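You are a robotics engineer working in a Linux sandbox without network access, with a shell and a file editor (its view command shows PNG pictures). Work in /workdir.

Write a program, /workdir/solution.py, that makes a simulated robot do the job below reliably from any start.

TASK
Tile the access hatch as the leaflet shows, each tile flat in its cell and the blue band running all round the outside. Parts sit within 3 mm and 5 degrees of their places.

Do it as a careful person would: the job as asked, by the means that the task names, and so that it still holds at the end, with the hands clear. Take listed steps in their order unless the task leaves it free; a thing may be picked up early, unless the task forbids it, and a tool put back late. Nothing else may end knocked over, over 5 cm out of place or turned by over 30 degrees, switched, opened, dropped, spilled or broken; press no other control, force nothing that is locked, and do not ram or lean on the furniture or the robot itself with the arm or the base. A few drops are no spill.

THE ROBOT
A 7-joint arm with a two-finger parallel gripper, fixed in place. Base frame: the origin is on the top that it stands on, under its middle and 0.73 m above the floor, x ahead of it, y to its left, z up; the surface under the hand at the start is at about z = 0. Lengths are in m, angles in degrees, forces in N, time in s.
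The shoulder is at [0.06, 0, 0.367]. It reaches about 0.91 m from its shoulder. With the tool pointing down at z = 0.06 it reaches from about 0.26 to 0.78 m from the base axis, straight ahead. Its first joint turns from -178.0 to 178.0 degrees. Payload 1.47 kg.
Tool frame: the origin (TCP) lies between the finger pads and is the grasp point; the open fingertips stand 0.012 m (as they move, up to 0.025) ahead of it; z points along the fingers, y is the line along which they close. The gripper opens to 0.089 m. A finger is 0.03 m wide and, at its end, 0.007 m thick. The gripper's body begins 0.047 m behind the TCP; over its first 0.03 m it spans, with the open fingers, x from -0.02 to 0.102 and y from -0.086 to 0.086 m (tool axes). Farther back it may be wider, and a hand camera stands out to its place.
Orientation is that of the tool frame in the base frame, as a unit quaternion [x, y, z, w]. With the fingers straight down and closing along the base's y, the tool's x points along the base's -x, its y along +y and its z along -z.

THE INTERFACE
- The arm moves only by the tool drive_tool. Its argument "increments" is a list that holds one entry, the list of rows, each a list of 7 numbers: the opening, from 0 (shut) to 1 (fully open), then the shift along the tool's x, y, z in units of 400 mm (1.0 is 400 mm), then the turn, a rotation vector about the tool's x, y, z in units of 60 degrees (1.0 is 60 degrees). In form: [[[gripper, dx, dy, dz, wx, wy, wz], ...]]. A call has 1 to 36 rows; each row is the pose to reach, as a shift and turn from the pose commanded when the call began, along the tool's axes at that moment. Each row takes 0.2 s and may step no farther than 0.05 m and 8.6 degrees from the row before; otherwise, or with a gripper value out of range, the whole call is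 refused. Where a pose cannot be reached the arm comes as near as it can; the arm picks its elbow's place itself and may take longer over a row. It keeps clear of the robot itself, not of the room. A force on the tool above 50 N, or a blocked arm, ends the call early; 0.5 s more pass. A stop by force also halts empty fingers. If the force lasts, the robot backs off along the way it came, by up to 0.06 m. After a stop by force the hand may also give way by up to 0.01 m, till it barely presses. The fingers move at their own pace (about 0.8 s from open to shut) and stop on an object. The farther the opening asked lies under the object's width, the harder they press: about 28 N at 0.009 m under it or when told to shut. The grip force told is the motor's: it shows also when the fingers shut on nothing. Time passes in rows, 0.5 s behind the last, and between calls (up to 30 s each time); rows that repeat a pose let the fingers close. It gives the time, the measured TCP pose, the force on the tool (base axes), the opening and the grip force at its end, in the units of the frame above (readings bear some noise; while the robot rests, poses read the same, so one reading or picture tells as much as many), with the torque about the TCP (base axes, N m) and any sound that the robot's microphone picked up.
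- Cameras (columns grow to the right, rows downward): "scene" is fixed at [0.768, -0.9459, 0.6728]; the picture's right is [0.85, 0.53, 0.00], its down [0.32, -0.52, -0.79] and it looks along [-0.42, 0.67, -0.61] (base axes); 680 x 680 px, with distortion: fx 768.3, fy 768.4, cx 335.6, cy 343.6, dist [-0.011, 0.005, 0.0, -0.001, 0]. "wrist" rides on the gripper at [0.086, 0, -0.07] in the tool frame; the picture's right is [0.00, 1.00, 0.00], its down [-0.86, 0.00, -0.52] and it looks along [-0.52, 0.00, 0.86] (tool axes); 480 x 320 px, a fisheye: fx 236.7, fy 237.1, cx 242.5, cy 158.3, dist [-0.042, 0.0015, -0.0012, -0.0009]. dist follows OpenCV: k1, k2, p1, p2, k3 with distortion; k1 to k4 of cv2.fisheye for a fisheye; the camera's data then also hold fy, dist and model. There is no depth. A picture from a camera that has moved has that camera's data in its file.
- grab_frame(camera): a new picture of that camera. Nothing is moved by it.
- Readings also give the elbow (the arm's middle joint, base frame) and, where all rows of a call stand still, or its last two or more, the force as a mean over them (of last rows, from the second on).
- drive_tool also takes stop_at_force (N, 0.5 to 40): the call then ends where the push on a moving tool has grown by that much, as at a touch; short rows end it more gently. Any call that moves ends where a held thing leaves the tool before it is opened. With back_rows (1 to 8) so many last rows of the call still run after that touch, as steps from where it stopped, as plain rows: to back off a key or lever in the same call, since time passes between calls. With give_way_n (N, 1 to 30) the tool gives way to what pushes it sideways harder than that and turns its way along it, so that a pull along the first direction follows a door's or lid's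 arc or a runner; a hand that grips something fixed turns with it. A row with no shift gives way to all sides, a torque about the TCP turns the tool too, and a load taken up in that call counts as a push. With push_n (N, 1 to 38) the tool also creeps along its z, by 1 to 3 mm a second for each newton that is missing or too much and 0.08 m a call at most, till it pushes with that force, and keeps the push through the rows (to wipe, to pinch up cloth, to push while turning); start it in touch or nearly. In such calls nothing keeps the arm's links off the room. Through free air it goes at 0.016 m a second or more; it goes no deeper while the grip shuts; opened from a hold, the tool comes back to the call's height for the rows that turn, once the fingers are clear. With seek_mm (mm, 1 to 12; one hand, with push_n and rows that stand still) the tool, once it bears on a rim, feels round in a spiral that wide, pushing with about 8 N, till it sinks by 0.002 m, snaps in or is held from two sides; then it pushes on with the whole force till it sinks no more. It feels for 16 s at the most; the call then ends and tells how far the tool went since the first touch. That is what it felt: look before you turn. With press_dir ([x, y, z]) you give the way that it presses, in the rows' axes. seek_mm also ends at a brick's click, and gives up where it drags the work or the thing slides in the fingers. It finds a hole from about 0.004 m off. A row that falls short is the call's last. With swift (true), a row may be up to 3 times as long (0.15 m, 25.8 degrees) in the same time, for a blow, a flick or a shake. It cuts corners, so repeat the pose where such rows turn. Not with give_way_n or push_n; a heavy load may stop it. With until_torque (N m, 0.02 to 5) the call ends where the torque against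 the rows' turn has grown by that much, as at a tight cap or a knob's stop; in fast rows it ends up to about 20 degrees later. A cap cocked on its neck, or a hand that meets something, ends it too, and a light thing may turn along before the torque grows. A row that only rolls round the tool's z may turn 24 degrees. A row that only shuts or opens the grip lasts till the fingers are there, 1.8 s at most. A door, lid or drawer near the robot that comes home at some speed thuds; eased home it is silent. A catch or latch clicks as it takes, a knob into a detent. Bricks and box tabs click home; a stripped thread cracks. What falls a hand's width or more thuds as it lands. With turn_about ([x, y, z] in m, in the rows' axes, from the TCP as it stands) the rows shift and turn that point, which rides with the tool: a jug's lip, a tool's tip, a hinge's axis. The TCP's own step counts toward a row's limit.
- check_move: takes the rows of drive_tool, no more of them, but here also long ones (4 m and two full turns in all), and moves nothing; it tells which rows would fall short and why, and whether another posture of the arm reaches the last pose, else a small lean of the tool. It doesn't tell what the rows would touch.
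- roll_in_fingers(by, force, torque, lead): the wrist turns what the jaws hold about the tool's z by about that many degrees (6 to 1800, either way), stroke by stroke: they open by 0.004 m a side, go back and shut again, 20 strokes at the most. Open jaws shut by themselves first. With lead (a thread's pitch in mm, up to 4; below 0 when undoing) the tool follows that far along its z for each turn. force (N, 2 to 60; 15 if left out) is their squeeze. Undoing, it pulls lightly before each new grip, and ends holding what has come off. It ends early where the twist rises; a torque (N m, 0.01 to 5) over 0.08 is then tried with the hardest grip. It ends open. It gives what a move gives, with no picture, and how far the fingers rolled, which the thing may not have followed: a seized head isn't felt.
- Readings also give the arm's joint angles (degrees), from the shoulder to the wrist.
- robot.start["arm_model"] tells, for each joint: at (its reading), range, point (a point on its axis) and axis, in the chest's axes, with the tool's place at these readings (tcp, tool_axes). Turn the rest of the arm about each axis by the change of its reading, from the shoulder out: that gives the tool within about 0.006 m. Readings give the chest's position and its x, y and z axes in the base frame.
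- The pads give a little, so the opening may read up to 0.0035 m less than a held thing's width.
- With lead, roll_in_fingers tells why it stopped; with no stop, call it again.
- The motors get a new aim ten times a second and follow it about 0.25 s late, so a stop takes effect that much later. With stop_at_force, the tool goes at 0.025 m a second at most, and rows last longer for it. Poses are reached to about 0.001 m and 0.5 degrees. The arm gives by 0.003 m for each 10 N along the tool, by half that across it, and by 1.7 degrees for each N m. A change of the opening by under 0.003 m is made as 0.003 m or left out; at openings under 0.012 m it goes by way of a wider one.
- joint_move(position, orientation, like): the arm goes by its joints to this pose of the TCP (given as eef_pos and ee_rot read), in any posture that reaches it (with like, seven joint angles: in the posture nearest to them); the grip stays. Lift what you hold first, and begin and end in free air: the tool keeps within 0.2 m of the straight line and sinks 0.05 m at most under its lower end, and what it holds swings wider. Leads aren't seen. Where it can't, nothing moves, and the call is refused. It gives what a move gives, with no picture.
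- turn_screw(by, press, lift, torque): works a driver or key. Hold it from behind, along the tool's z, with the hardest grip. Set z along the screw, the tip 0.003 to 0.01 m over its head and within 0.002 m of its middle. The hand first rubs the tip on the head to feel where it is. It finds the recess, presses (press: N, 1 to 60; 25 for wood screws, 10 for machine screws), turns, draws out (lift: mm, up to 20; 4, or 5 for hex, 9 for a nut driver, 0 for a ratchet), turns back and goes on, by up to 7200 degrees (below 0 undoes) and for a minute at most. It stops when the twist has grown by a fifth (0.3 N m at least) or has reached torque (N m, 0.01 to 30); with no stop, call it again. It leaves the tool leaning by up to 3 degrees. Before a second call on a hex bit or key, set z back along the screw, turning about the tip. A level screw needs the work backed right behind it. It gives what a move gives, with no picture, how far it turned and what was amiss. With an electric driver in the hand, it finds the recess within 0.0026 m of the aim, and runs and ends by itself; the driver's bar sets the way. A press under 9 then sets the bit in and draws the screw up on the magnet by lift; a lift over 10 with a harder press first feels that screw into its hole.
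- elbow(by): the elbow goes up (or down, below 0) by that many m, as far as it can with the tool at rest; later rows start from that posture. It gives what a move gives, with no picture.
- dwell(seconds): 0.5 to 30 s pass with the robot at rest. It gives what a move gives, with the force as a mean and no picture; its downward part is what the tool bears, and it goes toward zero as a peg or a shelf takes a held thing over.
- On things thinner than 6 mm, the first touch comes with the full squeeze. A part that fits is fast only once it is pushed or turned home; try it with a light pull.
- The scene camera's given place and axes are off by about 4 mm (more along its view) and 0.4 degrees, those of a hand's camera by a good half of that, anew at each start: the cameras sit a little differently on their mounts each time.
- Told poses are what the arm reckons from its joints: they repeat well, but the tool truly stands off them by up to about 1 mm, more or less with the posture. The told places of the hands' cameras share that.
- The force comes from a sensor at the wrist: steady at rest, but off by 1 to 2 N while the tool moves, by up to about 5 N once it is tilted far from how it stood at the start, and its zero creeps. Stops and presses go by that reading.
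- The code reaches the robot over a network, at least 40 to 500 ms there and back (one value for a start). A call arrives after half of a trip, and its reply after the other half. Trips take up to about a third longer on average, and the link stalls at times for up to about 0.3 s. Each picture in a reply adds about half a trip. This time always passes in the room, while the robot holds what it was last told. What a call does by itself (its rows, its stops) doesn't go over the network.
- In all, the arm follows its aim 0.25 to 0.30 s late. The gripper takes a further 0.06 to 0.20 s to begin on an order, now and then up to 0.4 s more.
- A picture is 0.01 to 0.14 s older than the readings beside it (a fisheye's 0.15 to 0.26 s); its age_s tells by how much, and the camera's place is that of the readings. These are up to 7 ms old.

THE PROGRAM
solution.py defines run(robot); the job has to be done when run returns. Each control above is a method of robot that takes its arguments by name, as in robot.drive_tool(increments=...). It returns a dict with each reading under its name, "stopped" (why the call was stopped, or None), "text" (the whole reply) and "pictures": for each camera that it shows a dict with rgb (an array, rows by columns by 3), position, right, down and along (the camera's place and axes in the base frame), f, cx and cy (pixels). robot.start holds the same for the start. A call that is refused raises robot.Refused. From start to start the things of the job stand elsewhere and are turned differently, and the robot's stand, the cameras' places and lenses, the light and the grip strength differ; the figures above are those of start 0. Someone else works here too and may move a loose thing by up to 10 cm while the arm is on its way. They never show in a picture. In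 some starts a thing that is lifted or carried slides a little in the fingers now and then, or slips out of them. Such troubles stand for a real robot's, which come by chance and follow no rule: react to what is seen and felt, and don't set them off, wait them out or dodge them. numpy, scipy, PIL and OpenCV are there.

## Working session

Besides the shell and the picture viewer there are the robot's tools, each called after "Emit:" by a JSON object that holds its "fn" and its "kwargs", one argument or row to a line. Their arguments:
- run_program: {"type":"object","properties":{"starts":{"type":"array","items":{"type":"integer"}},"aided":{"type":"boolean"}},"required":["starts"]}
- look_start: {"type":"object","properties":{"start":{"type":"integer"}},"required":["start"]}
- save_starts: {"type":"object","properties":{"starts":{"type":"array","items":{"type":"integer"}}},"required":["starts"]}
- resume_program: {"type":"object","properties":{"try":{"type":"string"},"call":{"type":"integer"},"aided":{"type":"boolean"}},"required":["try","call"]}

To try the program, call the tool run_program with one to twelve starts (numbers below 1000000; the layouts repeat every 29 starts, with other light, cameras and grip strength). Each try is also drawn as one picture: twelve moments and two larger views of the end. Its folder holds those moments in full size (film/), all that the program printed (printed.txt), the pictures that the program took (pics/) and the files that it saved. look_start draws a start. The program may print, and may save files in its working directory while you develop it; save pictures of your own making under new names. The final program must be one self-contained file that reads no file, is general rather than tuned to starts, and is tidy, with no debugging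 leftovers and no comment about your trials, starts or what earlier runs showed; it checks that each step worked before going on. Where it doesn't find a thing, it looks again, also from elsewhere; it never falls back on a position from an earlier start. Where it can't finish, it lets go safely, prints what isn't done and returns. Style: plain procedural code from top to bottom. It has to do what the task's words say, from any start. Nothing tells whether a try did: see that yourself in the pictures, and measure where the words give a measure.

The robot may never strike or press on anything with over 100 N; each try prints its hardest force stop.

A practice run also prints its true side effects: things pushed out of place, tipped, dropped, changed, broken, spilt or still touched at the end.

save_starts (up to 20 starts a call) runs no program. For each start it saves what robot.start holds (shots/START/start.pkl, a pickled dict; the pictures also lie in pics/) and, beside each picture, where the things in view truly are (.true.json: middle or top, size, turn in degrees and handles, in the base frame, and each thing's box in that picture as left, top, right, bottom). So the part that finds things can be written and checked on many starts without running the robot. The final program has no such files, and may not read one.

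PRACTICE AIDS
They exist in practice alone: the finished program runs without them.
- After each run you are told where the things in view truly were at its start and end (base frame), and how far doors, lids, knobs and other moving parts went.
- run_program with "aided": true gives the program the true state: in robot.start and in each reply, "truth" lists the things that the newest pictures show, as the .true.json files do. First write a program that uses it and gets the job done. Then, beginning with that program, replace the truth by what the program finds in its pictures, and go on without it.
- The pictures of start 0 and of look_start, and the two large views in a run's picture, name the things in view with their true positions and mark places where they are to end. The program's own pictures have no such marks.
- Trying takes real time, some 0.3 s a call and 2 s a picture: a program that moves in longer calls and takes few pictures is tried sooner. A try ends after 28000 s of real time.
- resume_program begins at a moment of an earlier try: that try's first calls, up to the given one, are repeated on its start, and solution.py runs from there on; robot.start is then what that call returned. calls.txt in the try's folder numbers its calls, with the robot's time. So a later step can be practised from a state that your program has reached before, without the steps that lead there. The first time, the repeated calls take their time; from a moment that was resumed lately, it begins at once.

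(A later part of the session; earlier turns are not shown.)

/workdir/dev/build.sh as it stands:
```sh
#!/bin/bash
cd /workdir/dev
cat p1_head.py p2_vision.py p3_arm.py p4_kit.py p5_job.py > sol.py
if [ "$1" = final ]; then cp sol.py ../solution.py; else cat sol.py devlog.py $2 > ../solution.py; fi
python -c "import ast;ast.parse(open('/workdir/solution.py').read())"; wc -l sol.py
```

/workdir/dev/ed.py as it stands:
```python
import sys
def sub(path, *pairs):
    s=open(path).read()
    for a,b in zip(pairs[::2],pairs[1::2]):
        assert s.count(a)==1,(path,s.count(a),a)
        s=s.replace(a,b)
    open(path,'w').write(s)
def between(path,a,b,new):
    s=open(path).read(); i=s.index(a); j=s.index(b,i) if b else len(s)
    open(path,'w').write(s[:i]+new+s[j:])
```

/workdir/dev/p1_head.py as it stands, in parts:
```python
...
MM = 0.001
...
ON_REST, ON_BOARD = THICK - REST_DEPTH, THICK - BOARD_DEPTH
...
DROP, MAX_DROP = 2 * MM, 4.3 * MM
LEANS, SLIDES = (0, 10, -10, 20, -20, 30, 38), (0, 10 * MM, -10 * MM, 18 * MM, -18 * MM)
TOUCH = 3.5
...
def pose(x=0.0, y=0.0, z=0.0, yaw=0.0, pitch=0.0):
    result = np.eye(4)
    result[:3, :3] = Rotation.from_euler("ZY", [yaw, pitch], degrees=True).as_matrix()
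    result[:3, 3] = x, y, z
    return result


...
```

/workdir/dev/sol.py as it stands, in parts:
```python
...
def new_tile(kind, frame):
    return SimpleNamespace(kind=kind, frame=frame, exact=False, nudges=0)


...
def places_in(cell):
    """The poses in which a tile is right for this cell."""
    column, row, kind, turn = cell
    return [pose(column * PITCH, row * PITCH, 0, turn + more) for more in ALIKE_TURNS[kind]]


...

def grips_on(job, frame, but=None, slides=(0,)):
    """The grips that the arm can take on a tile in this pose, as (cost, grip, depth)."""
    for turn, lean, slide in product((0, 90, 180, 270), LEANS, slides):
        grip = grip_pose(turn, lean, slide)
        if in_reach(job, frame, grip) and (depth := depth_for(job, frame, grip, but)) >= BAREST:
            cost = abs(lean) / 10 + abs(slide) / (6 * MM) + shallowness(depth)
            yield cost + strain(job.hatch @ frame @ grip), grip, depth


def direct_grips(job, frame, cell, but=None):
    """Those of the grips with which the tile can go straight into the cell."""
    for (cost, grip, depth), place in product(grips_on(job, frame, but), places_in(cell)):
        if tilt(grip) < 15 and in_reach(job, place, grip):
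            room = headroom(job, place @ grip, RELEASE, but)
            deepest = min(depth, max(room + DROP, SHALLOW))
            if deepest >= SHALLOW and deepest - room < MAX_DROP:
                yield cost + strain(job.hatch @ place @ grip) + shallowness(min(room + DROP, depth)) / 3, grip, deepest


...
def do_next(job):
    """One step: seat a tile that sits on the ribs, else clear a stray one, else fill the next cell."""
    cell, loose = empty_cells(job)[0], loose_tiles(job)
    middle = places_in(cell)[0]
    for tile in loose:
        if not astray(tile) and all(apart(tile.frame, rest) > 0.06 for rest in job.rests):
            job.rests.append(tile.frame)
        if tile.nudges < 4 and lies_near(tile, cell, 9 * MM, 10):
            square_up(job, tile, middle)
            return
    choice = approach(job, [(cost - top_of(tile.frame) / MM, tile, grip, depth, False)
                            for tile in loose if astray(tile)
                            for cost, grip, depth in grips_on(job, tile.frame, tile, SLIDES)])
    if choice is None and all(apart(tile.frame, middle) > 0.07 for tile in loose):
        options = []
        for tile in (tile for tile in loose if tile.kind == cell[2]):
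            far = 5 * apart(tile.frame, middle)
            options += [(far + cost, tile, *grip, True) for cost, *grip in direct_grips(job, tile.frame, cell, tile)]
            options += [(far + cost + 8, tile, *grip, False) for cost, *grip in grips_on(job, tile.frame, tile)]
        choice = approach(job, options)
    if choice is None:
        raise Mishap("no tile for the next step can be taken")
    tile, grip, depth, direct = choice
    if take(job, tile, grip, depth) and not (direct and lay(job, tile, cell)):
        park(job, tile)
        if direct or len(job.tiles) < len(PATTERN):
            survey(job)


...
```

```bash
cd /workdir/dev; cat > margins.py <<'E'
import sys,json,glob,time,numpy as np
sys.path.insert(0,'/workdir/dev'); import sol as S; from sol import *
rng=np.random.default_rng(0)
slides=SLIDES if len(sys.argv)>1 else (0,)
T=[('flower',-214.9,-104.8,180),('corner',214.6,-104.8,-92),('border',-214.8,-20,0),('flower',214.6,-20,178),('corner',-214.8,65,-90),('border',214.7,65,-178),('border',-300,-105,-92),('corner',299.8,-105,92),('border',-300,-20,90),('border',299.8,-20,-178),('border',-300,65,-87),('border',299.7,65,178),('corner',-85,-160,91),('border',0,-160,179),('star',85,-160,178)]
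for name,h in dict(A=(0.46,-0.219,-45),B=(0.46,-0.29,-45),C=(0.495,-0.184,-45),D=(0.38,0.37,0)).items():
    out=[]
    for i,(k,x,y,a) in enumerate(T):
        res=[]
        for alone in (False,True):
            n=[]
            for _ in range(12):
                job=SimpleNamespace(hatch=pose(h[0],h[1],0.029,h[2])@pose(*rng.uniform(-3,3,2)*MM,0,rng.uniform(-.4,.4)))
                job.tiles=[new_tile(kk,pose(xx*MM,yy*MM,ON_REST,aa)@pose(*rng.uniform(-2,2,2)*MM,0,rng.uniform(-1,1))) for kk,xx,yy,aa in T]
                job.rests=[t.frame for t in job.tiles]; t=job.tiles[i]
                if alone: job.tiles=[t]
                n.append(len(list(grips_on(job,t.frame,t,slides))))
            res.append(min(n))
        out.append(f'{k[0]}({x:.0f},{y:.0f}):{res[0]}/{res[1]}')
    print(name,' '.join(out))
E
echo "before (fewest grips: with all neighbours / alone)"; python margins.py
python - <<'E'
from ed import *
sub('p1_head.py','(0, 10, -10, 20, -20, 30, 38)','(0, 10, -10, 20, -20, 25, 30, 38)')
E
./build.sh dev; echo after; time python margins.py s
```

```text
before (fewest grips: with all neighbours / alone)
A f(-215,-105):17/17 c(215,-105):20/20 b(-215,-20):18/18 f(215,-20):19/19 c(-215,65):18/17 b(215,65):10/10 b(-300,-105):4/4 c(300,-105):4/4 b(-300,-20):10/10 b(300,-20):4/4 b(-300,65):10/10 b(300,65):1/1 c(-85,-160):21/21 b(0,-160):21/21 s(85,-160):21/21
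B f(-215,-105):21/21 c(215,-105):11/11 b(-215,-20):21/21 f(215,-20):12/12 c(-215,65):14/14 b(215,65):2/1 b(-300,-105):8/8 c(300,-105):3/3 b(-300,-20):10/10 b(300,-20):3/3 b(-300,65):11/9 b(300,65):0/0 c(-85,-160):21/21 b(0,-160):21/21 s(85,-160):21/21
C f(-215,-105):17/17 c(215,-105):20/19 b(-215,-20):28/28 f(215,-20):17/17 c(-215,65):17/17 b(215,65):9/9 b(-300,-105):5/5 c(300,-105):4/4 b(-300,-20):12/16 b(300,-20):3/3 b(-300,65):17/17 b(300,65):1/1 c(-85,-160):21/21 b(0,-160):21/21 s(85,-160):21/21
D f(-215,-105):21/21 c(215,-105):21/21 b(-215,-20):21/21 f(215,-20):22/22 c(-215,65):12/12 b(215,65):10/10 b(-300,-105):19/19 c(300,-105):15/15 b(-300,-20):21/21 b(300,-20):10/10 b(-300,65):12/12 b(300,65):5/4 c(-85,-160):28/28 b(0,-160):28/28 s(85,-160):21/21
1177 sol.py
after
A f(-215,-105):94/94 c(215,-105):113/113 b(-215,-20):98/98 f(215,-20):107/106 c(-215,65):101/94 b(215,65):55/55 b(-300,-105):20/20 c(300,-105):24/24 b(-300,-20):60/60 b(300,-20):23/23 b(-300,65):63/59 b(300,65):12/13 c(-85,-160):120/120 b(0,-160):120/120 s(85,-160):120/120
B f(-215,-105):113/113 c(215,-105):62/60 b(-215,-20):114/114 f(215,-20):72/68 c(-215,65):80/80 b(215,65):10/12 b(-300,-105):52/57 c(300,-105):18/17 b(-300,-20):53/55 b(300,-20):17/17 b(-300,65):71/68 b(300,65):6/5 c(-85,-160):120/120 b(0,-160):120/120 s(85,-160):120/120
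C f(-215,-105):97/96 c(215,-105):111/110 b(-215,-20):152/155 f(215,-20):96/99 c(-215,65):94/93 b(215,65):48/49 b(-300,-105):31/30 c(300,-105):24/24 b(-300,-20):78/82 b(300,-20):22/22 b(-300,65):99/101 b(300,65):10/9 c(-85,-160):120/120 b(0,-160):120/120 s(85,-160):120/120
D f(-215,-105):117/117 c(215,-105):119/118 b(-215,-20):120/120 f(215,-20):124/126 c(-215,65):69/66 b(215,65):53/53 b(-300,-105):110/110 c(300,-105):88/91 b(-300,-20):120/120 b(300,-20):66/66 b(-300,65):78/77 b(300,65):33/32 c(-85,-160):160/160 b(0,-160):160/160 s(85,-160):124/124
real	1m47.531s
user	1m46.095s
sys	0m0.074s
```

```bash
cd /workdir/dev; python - <<'E'
from ed import *
sub('p5_job.py','def grips_on(job, frame, but=None, slides=(0,)):','def grips_on(job, frame, but=None, slides=SLIDES):',
'''    """Those of the grips with which the tile can go straight into the cell."""
    for (cost, grip, depth), place in product(grips_on(job, frame, but), places_in(cell)):''',
'''    """Those of the centred grips with which the tile can go straight into the cell."""
    for (cost, grip, depth), place in product(grips_on(job, frame, but, [0]), places_in(cell)):''',
'grips_on(job, tile.frame, tile, SLIDES)])','grips_on(job, tile.frame, tile)])')
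E
./build.sh dev; grep -n "grips_on" sol.py
```

```text
1177 sol.py
936:def grips_on(job, frame, but=None, slides=SLIDES):
947:    for (cost, grip, depth), place in product(grips_on(job, frame, but, [0]), places_in(cell)):
1126:                            for cost, grip, depth in grips_on(job, tile.frame, tile)])
1132:            options += [(far + cost + 8, tile, *grip, False) for cost, *grip in grips_on(job, tile.frame, tile)]
```

Emit:
{"fn": "run_program", "kwargs": {
  "starts": [3054,30,33,35]
}}

```text
start 3054: the program ran to its end; ended at 677 s after 367 calls; force stops 0; side effects: none; picture: runs/019_start3054/film.png
truly, at the start (base frame, m): corner tile middle [0.354, -0.092, 0.023], turned -135.0 degrees; corner tile middle [0.286, -0.343, 0.023], turned 46.0 degrees; corner tile middle [0.537, -0.516, 0.023], turned -137.0 degrees; corner tile middle [0.597, -0.576, 0.023], turned 47.0 degrees; border tile middle [0.293, -0.152, 0.023], turned -45.0 degrees; border tile middle [0.658, -0.396, 0.023], turned 137.0 degrees; border tile middle [0.293, -0.032, 0.023], turned -132.0 degrees; border tile middle [0.718, -0.456, 0.023], turned 133.0 degrees; border tile middle [0.233, -0.092, 0.023], turned 45.0 degrees; border tile middle [0.346, -0.403, 0.023], turned 134.0 degrees; border tile middle [0.173, -0.152, 0.023], turned -137.0 degrees; border tile middle [0.657, -0.516, 0.023], turned 137.0 degrees; flower tile middle [0.597, -0.456, 0.023], turned -137.0 degrees; flower tile middle [0.233, -0.212, 0.023], turned -135.0 degrees; star tile middle [0.406, -0.463, 0.023], turned 132.0 degrees; leaflet middle [0.613, -0.137, 0.133], turned -45.0 degrees
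truly, at the end (base frame, m): corner tile middle [0.421, -0.172, 0.024], turned -45.0 degrees; corner tile middle [0.577, -0.329, 0.024], turned -135.0 degrees; corner tile middle [0.342, -0.25, 0.024], turned 45.0 degrees; corner tile middle [0.499, -0.408, 0.024], turned 135.0 degrees; border tile middle [0.499, -0.251, 0.024], turned -45.0 degrees; border tile middle [0.381, -0.211, 0.024], turned 45.0 degrees; border tile middle [0.46, -0.211, 0.024], turned -45.0 degrees; border tile middle [0.46, -0.368, 0.024], turned 136.0 degrees; border tile middle [0.538, -0.368, 0.024], turned -135.0 degrees; border tile middle [0.537, -0.29, 0.024], turned -45.0 degrees; border tile middle [0.42, -0.329, 0.024], turned 134.0 degrees; border tile middle [0.381, -0.29, 0.024], turned 136.0 degrees; flower tile middle [0.499, -0.329, 0.024], turned -135.0 degrees; flower tile middle [0.42, -0.25, 0.024], turned -135.0 degrees; star tile middle [0.459, -0.29, 0.024], turned -135.0 degrees; tile hatch job board middle [0.414, -0.336, 0.009], turned -45.0 degrees
Looking round again: a tile slipped out.
All fifteen tiles lie in their cells.

start 30: the program ran to its end; ended at 684 s after 347 calls; force stops 0; side effects: none; picture: runs/019_start30/film.png
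truly, at the start (base frame, m): corner tile middle [0.354, -0.092, 0.023], turned -135.0 degrees; corner tile middle [0.286, -0.343, 0.023], turned 46.0 degrees; corner tile middle [0.537, -0.516, 0.023], turned -137.0 degrees; corner tile middle [0.597, -0.576, 0.023], turned 47.0 degrees; border tile middle [0.293, -0.152, 0.023], turned -45.0 degrees; border tile middle [0.658, -0.396, 0.023], turned 137.0 degrees; border tile middle [0.293, -0.032, 0.023], turned -132.0 degrees; border tile middle [0.718, -0.456, 0.023], turned 133.0 degrees; border tile middle [0.233, -0.092, 0.023], turned 45.0 degrees; border tile middle [0.346, -0.403, 0.023], turned 134.0 degrees; border tile middle [0.173, -0.152, 0.023], turned -137.0 degrees; border tile middle [0.657, -0.516, 0.023], turned 137.0 degrees; flower tile middle [0.597, -0.456, 0.023], turned -137.0 degrees; flower tile middle [0.233, -0.212, 0.023], turned -135.0 degrees; star tile middle [0.406, -0.463, 0.023], turned 132.0 degrees; tile hatch job board middle [0.414, -0.336, 0.009], turned -45.0 degrees
truly, at the end (base frame, m): corner tile middle [0.421, -0.172, 0.024], turned -45.0 degrees; corner tile middle [0.578, -0.33, 0.024], turned -135.0 degrees; corner tile middle [0.341, -0.251, 0.024], turned 44.0 degrees; corner tile middle [0.499, -0.408, 0.024], turned 135.0 degrees; border tile middle [0.499, -0.251, 0.024], turned -45.0 degrees; border tile middle [0.381, -0.211, 0.024], turned 45.0 degrees; border tile middle [0.46, -0.212, 0.024], turned -45.0 degrees; border tile middle [0.459, -0.369, 0.024], turned 135.0 degrees; border tile middle [0.538, -0.369, 0.024], turned -135.0 degrees; border tile middle [0.538, -0.29, 0.024], turned -45.0 degrees; border tile middle [0.42, -0.33,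 0.024], turned 135.0 degrees; border tile middle [0.381, -0.291, 0.024], turned 135.0 degrees; flower tile middle [0.499, -0.329, 0.024], turned -135.0 degrees; flower tile middle [0.421, -0.251, 0.024], turned -135.0 degrees; star tile middle [0.46, -0.29, 0.024], turned -135.0 degrees; tile hatch job board middle [0.414, -0.336, 0.009], turned -45.0 degrees
All fifteen tiles lie in their cells.

start 33: the program ran to its end; ended at 511 s after 320 calls; force stops 0; side effects: none; picture: runs/019_start33/film.png
truly, at the start (base frame, m): corner tile middle [0.354, -0.021, 0.023], turned -135.0 degrees; corner tile middle [0.286, -0.272, 0.023], turned 46.0 degrees; corner tile middle [0.537, -0.446, 0.023], turned -137.0 degrees; corner tile middle [0.597, -0.506, 0.023], turned 47.0 degrees; border tile middle [0.293, -0.081, 0.023], turned -45.0 degrees; border tile middle [0.658, -0.325, 0.023], turned 137.0 degrees; border tile middle [0.293, 0.039, 0.023], turned -132.0 degrees; border tile middle [0.718, -0.386, 0.023], turned 133.0 degrees; border tile middle [0.233, -0.021, 0.023], turned 45.0 degrees; border tile middle [0.346, -0.332, 0.023], turned 134.0 degrees; border tile middle [0.173, -0.081, 0.023], turned -137.0 degrees; border tile middle [0.658, -0.446, 0.023], turned 137.0 degrees; flower tile middle [0.597, -0.386, 0.023], turned -137.0 degrees; flower tile middle [0.233, -0.141, 0.023], turned -135.0 degrees; star tile middle [0.407, -0.393, 0.023], turned 132.0 degrees; leaflet middle [0.613, -0.066, 0.133], turned -45.0 degrees
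truly, at the end (base frame, m): corner tile middle [0.42, -0.101, 0.024], turned -45.0 degrees; corner tile middle [0.341, -0.18, 0.024], turned 45.0 degrees; corner tile middle [0.578, -0.258, 0.024], turned -135.0 degrees; corner tile middle [0.498, -0.337, 0.024], turned 135.0 degrees; border tile middle [0.499, -0.18, 0.024], turned -45.0 degrees; border tile middle [0.38, -0.141, 0.024], turned 45.0 degrees; border tile middle [0.459, -0.14, 0.024], turned -45.0 degrees; border tile middle [0.459, -0.297, 0.024], turned 135.0 degrees; border tile middle [0.42, -0.258, 0.024], turned 135.0 degrees; border tile middle [0.538, -0.219, 0.024], turned -45.0 degrees; border tile middle [0.381, -0.219, 0.024], turned 135.0 degrees; border tile middle [0.537, -0.298, 0.024], turned -135.0 degrees; flower tile middle [0.498, -0.259, 0.024], turned -135.0 degrees; flower tile middle [0.42, -0.18, 0.024], turned -135.0 degrees; star tile middle [0.459, -0.219, 0.024], turned -135.0 degrees; tile hatch job board middle [0.414, -0.265, 0.009], turned -45.0 degrees
All fifteen tiles lie in their cells.

start 35: the program ran to its end; ended at 600 s after 336 calls; force stops 0; side effects: none; picture: runs/019_start35/film.png
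truly, at the start (base frame, m): corner tile middle [0.389, 0.014, 0.023], turned -135.0 degrees; corner tile middle [0.322, -0.237, 0.023], turned 46.0 degrees; corner tile middle [0.573, -0.41, 0.023], turned -137.0 degrees; corner tile middle [0.633, -0.47, 0.023], turned 47.0 degrees; border tile middle [0.329, -0.046, 0.023], turned -45.0 degrees; border tile middle [0.693, -0.29, 0.023], turned 137.0 degrees; border tile middle [0.329, 0.074, 0.023], turned -132.0 degrees; border tile middle [0.753, -0.35, 0.023], turned 133.0 degrees; border tile middle [0.269, 0.014, 0.023], turned 45.0 degrees; border tile middle [0.382, -0.297, 0.023], turned 134.0 degrees; border tile middle [0.209, -0.046, 0.023], turned -137.0 degrees; border tile middle [0.693, -0.41, 0.023], turned 137.0 degrees; flower tile middle [0.633, -0.35, 0.023], turned -137.0 degrees; flower tile middle [0.269, -0.106, 0.023], turned -135.0 degrees; star tile middle [0.442, -0.357, 0.023], turned 132.0 degrees; tile hatch job board middle [0.449, -0.23, 0.009], turned -45.0 degrees
truly, at the end (base frame, m): corner tile middle [0.377, -0.145, 0.024], turned 45.0 degrees; corner tile middle [0.456, -0.066, 0.024], turned -45.0 degrees; corner tile middle [0.613, -0.223, 0.024], turned -135.0 degrees; corner tile middle [0.534, -0.301, 0.024], turned 136.0 degrees; border tile middle [0.534, -0.144, 0.024], turned -45.0 degrees; border tile middle [0.573, -0.262, 0.024], turned -135.0 degrees; border tile middle [0.573, -0.183, 0.024], turned -45.0 degrees; border tile middle [0.494, -0.262, 0.024], turned 135.0 degrees; border tile middle [0.416, -0.106, 0.024], turned 45.0 degrees; border tile middle [0.496, -0.105, 0.024], turned -45.0 degrees; border tile middle [0.416, -0.184, 0.024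], turned 135.0 degrees; border tile middle [0.455, -0.223, 0.024], turned 135.0 degrees; flower tile middle [0.534, -0.223, 0.024], turned -135.0 degrees; flower tile middle [0.456, -0.145, 0.024], turned -135.0 degrees; star tile middle [0.495, -0.183, 0.024], turned -135.0 degrees; tile hatch job board middle [0.449, -0.23, 0.009], turned -45.0 degrees
All fifteen tiles lie in their cells.
```

```bash
cd /workdir; python dev/summ.py 019 | cut -c1-170; grep " take " runs/019_*/log.txt | grep -v "lean 0 slide 0" | sed 's/runs.019_//; s/.log.txt//' | cut -c1-175; grep -h -B2 "route NONE" runs/019_*/log.txt | cut -c1-150 | head -30
```

```text
== 019_start30 [ 347  683.5] cpu total 32.416265059 | lays 15 parks 3 line_ups 15 squares 0 surveys 2 noroute 1
   off rms [0.24 0.33] mean [ 0.06 -0.19] max [0.65 0.65] | depth [3.4, 3.7, 4.1, 4.3] | [' [ 2.08  2.02  0.83  4.67 -2.74 -1.2 ] (460.2 -290.2 28.8 | -45.1 t0.0']
   [ 306  604.7] take False border turn 180 lean 30 slide 0 str 0.614 depth 8.5 w 62.0 F 0.1 q [-33.5, 70.0, -1.2, 60.5, -15.7, 20.7, 26.6] 
== 019_start3054 [ 367  676.7] cpu total 32.041508056 | lays 15 parks 4 line_ups 15 squares 0 surveys 3 noroute 1
   off rms [0.3  0.29] mean [-0.32  0.06] max [0.69 0.63] | depth [3.8, 3.9, 4.1, 4.3] | [' [-2.02  0.83  2.43  3.78  2.65  2.72] (459.5 -289.0 29.0 | -45.0 t0.0']
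   [ 237  441.8]   STOPPED stopped in row 7: the held thing left the tool; the commanded pose is now the measured one
   [ 237  441.8] follow FAILED [-46.59 -26.52   0.1 ] [ -0.24  -0.02 -45.73][-44.4, 43.3, -3.9, 99.6, 4.2, 37.3, -49.8] 
   [ 237  441.8] lay RAISED Mishap('a tile slipped out')
== 019_start33 [ 320  510.7] cpu total 24.149354065 | lays 15 parks 2 line_ups 15 squares 0 surveys 2 noroute 1
   off rms [0.28 0.31] mean [-0.32 -0.22] max [0.81 0.68] | depth [4.0, 4.2, 4.2, 4.3] | [' [ 1.11  1.79 -0.4  -0.46 -1.28  2.45] (459.9 -220.2 29.2 | -44.9 t0.0']
== 019_start35 [ 336  599.6] cpu total 24.347831057 | lays 15 parks 3 line_ups 15 squares 0 surveys 2 noroute 1
   off rms [0.26 0.3 ] mean [-0.14 -0.13] max [0.66 0.56] | depth [3.0, 3.4, 3.6, 3.9] | [' [-1.99 -0.71  0.23  4.75  0.24  6.74] (495.1 -185.3 29.3 | -44.9 t0.0']
start30:[ 127  269.1] take True border turn 180 lean 10 slide 0 str 0.599 depth 4.2 w 52.0 F 28.0 q [-35.3, 61.2, 3.3, 68.4, -6.8, 40.6, 14.0] 
start30:[ 144  304.2] take True border turn 0 lean -10 slide 0 str 0.145 depth 4.2 w 52.0 F 27.6 q [-42.1, -1.1, 10.5, 175.4, -50.5, 12.4, -26.6] 
start30:[ 229  465.1] take True corner turn -90 lean 30 slide 0 str 0.601 depth 8.5 w 52.0 F 27.9 q [-47.1, 67.6, 0.1, 67.5, 6.0, 15.0, -9.2] 
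start30:[ 261  524.0] take True border turn 90 lean -10 slide 0 str 0.165 depth 5.4 w 52.0 F 27.8 q [-47.4, -0.7, -6.0, 174.9, -3.8, 15.5, -2.9] 
start30:[ 278  557.0] take True border turn 180 lean 30 slide 0 str 0.603 depth 8.5 w 52.0 F 27.8 q [-42.4, 68.3, 2.1, 66.0, -9.3, 16.1, 9.4] 
start30:[ 306  604.7] take False border turn 180 lean 30 slide 0 str 0.614 depth 8.5 w 62.0 F 0.1 q [-33.5, 70.0, -1.2, 60.5, -15.7, 20.7, 26.6] 
start30:[ 313  616.6] take True border turn 180 lean 25 slide 18 str 0.612 depth 9.0 w 52.0 F 27.9 q [-35.4, 69.0, 2.6, 61.2, -17.4, 26.3, 25.9] 
start3054:[ 118  230.3] take True border turn 180 lean 10 slide 0 str 0.598 depth 4.2 w 52.1 F 27.5 q [-25.5, 61.7, -11.5, 68.6, 11.9, 41.0, 4.4] 
start3054:[ 135  263.1] take True border turn 0 lean -10 slide 0 str 0.145 depth 4.2 w 52.1 F 27.8 q [-14.2, -0.8, -17.7, 175.3, -52.5, 12.6, -24.7] 
start3054:[ 220  414.0] take True corner turn -90 lean 25 slide 0 str 0.613 depth 9.0 w 52.1 F 27.8 q [-41.7, 69.7, -8.8, 60.9, 19.2, 25.5, -15.3] 
start3054:[ 252  473.3] take True corner turn 180 lean 0 slide 10 str 0.510 depth 8.5 w 52.1 F 28.4 q [-37.7, 44.0, -12.2, 99.4, 3.2, 37.3, 58.0] 
start3054:[ 284  530.8] take True border turn 90 lean -10 slide 0 str 0.165 depth 5.4 w 52.1 F 28.2 q [-57.4, -1.0, 4.0, 175.0, -3.8, 15.9, -3.2] 
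start3054:[ 301  562.1] take True border turn 180 lean 30 slide 0 str 0.602 depth 8.5 w 52.1 F 27.9 q [-44.9, 68.3, 5.7, 66.3, -17.2, 16.1, 14.4] 
start3054:[ 333  615.3] take True border turn 180 lean 25 slide 18 str 0.611 depth 9.0 w 52.1 F 27.8 q [-38.3, 69.1, 7.5, 61.2, -24.7, 27.0, 29.1] 
start33:[ 135  224.5] take True border turn 180 lean 10 slide 0 str 0.627 depth 4.2 w 52.1 F 27.7 q [-36.1, 69.4, -0.7, 52.8, -0.9, 47.8, 7.5] 
start33:[ 220  350.9] take True corner turn -90 lean 10 slide 0 str 0.620 depth 4.2 w 52.1 F 27.8 q [-45.0, 67.1, 3.0, 57.3, -3.5, 45.7, 1.5] 
start33:[ 237  377.1] take True border turn -90 lean -10 slide 0 str 0.144 depth 5.4 w 52.1 F 28.0 q [-29.2, -3.1, 25.3, 177.8, 32.2, 14.7, 9.3] 
start33:[ 254  405.0] take True border turn 90 lean -20 slide 0 str 0.165 depth 9.0 w 52.1 F 27.7 q [-23.1, 0.3, -14.6, 174.9, 7.4, 24.7, 1.5] 
start33:[ 286  455.6] take True border turn 180 lean 20 slide 0 str 0.609 depth 9.0 w 52.1 F 27.7 q [-18.2, 68.2, -17.7, 62.9, 15.8, 32.3, 12.3] 
start35:[ 221  401.3] take True corner turn -90 lean 10 slide 0 str 0.623 depth 4.2 w 52.0 F 28.1 q [-30.3, 69.4, -17.1, 54.9, 19.6, 48.0, -4.1] 
start35:[ 238  431.1] take True border turn 180 lean 20 slide 0 str 0.600 depth 9.0 w 52.0 F 28.1 q [-19.1, 66.8, -19.8, 66.8, 23.8, 30.3, 0.1] 
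start35:[ 270  486.2] take True border turn 90 lean -20 slide 0 str 0.175 depth 9.0 w 52.0 F 27.6 q [-7.5, 1.8, -15.2, 172.6, 19.4, 25.3, 4.8] 
start35:[ 302  539.9] take True border turn 180 lean 25 slide 0 str 0.611 depth 9.0 w 52.0 F 28.3 q [-12.0, 70.6, -21.4, 61.9, 16.1, 27.7, 18.4] 
[  24   68.9] creep    False err [-0.32  0.05  7.84] [0.   0.   0.01] F [0.3, -0.1, 0.0] 
[  26   73.3] feel_height (460.1 -285.1 28.8 | -45.1 t0.0) 
[  35   86.0] route NONE (-60.0 -50.0 100.0 | 180.0 t0.0) 
--
[  15   42.1] creep    False err [0.27 0.16 8.04] [-0.26  0.02  0.04] F [-0.2, 0.2, 1.5] 
[  17   46.0] feel_height (463.8 -288.6 29.0 | -45.0 t0.0) 
[  26   57.6] route NONE (-60.0 -50.0 100.0 | 180.0 t0.0) 
--
[  15   36.5] creep    False err [0.06 0.01 8.24] [0.   0.   0.06] F [-0.2, 0.4, 0.3] 
[  17   40.3] feel_height (459.9 -217.8 29.2 | -45.1 t0.0) 
[  26   50.1] route NONE (-60.0 -50.0 100.0 | 180.0 t0.0) 
--
[  15   37.7] creep    False err [-0.33  0.5   8.34] [-0.11 -0.04  0.17] F [-0.1, 0.0, 0.1] 
[  17   41.5] feel_height (497.2 -185.4 29.3 | -45.3 t0.0) 
[  26   52.5] route NONE (-60.0 -50.0 100.0 | 180.0 t0.0) 
```

```bash
cd /workdir/dev; ./build.sh final; cd ..; md5sum solution.py dev/sol.py; grep -c "DEV LOGGING" solution.py; awk 'length>120' solution.py; python -c "
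L={**dict.fromkeys([0,4,8,12],'A'),**dict.fromkeys([1,5,9,13],'B'),**dict.fromkeys([2,6,10,14,16],'C')}
print([(n,L.get(n%29,'D')) for n in [4002,4003,4004,4005,5021,5022,5023,5035,6015,6016,6019,6030]])"
```

```text
1177 sol.py
9a758d425f8225113ef0dbff4dbdd427  solution.py
9a758d425f8225113ef0dbff4dbdd427  dev/sol.py
0
[(4002, 'A'), (4003, 'B'), (4004, 'C'), (4005, 'D'), (5021, 'A'), (5022, 'B'), (5023, 'C'), (5035, 'D'), (6015, 'A'), (6016, 'B'), (6019, 'C'), (6030, 'D')]
```

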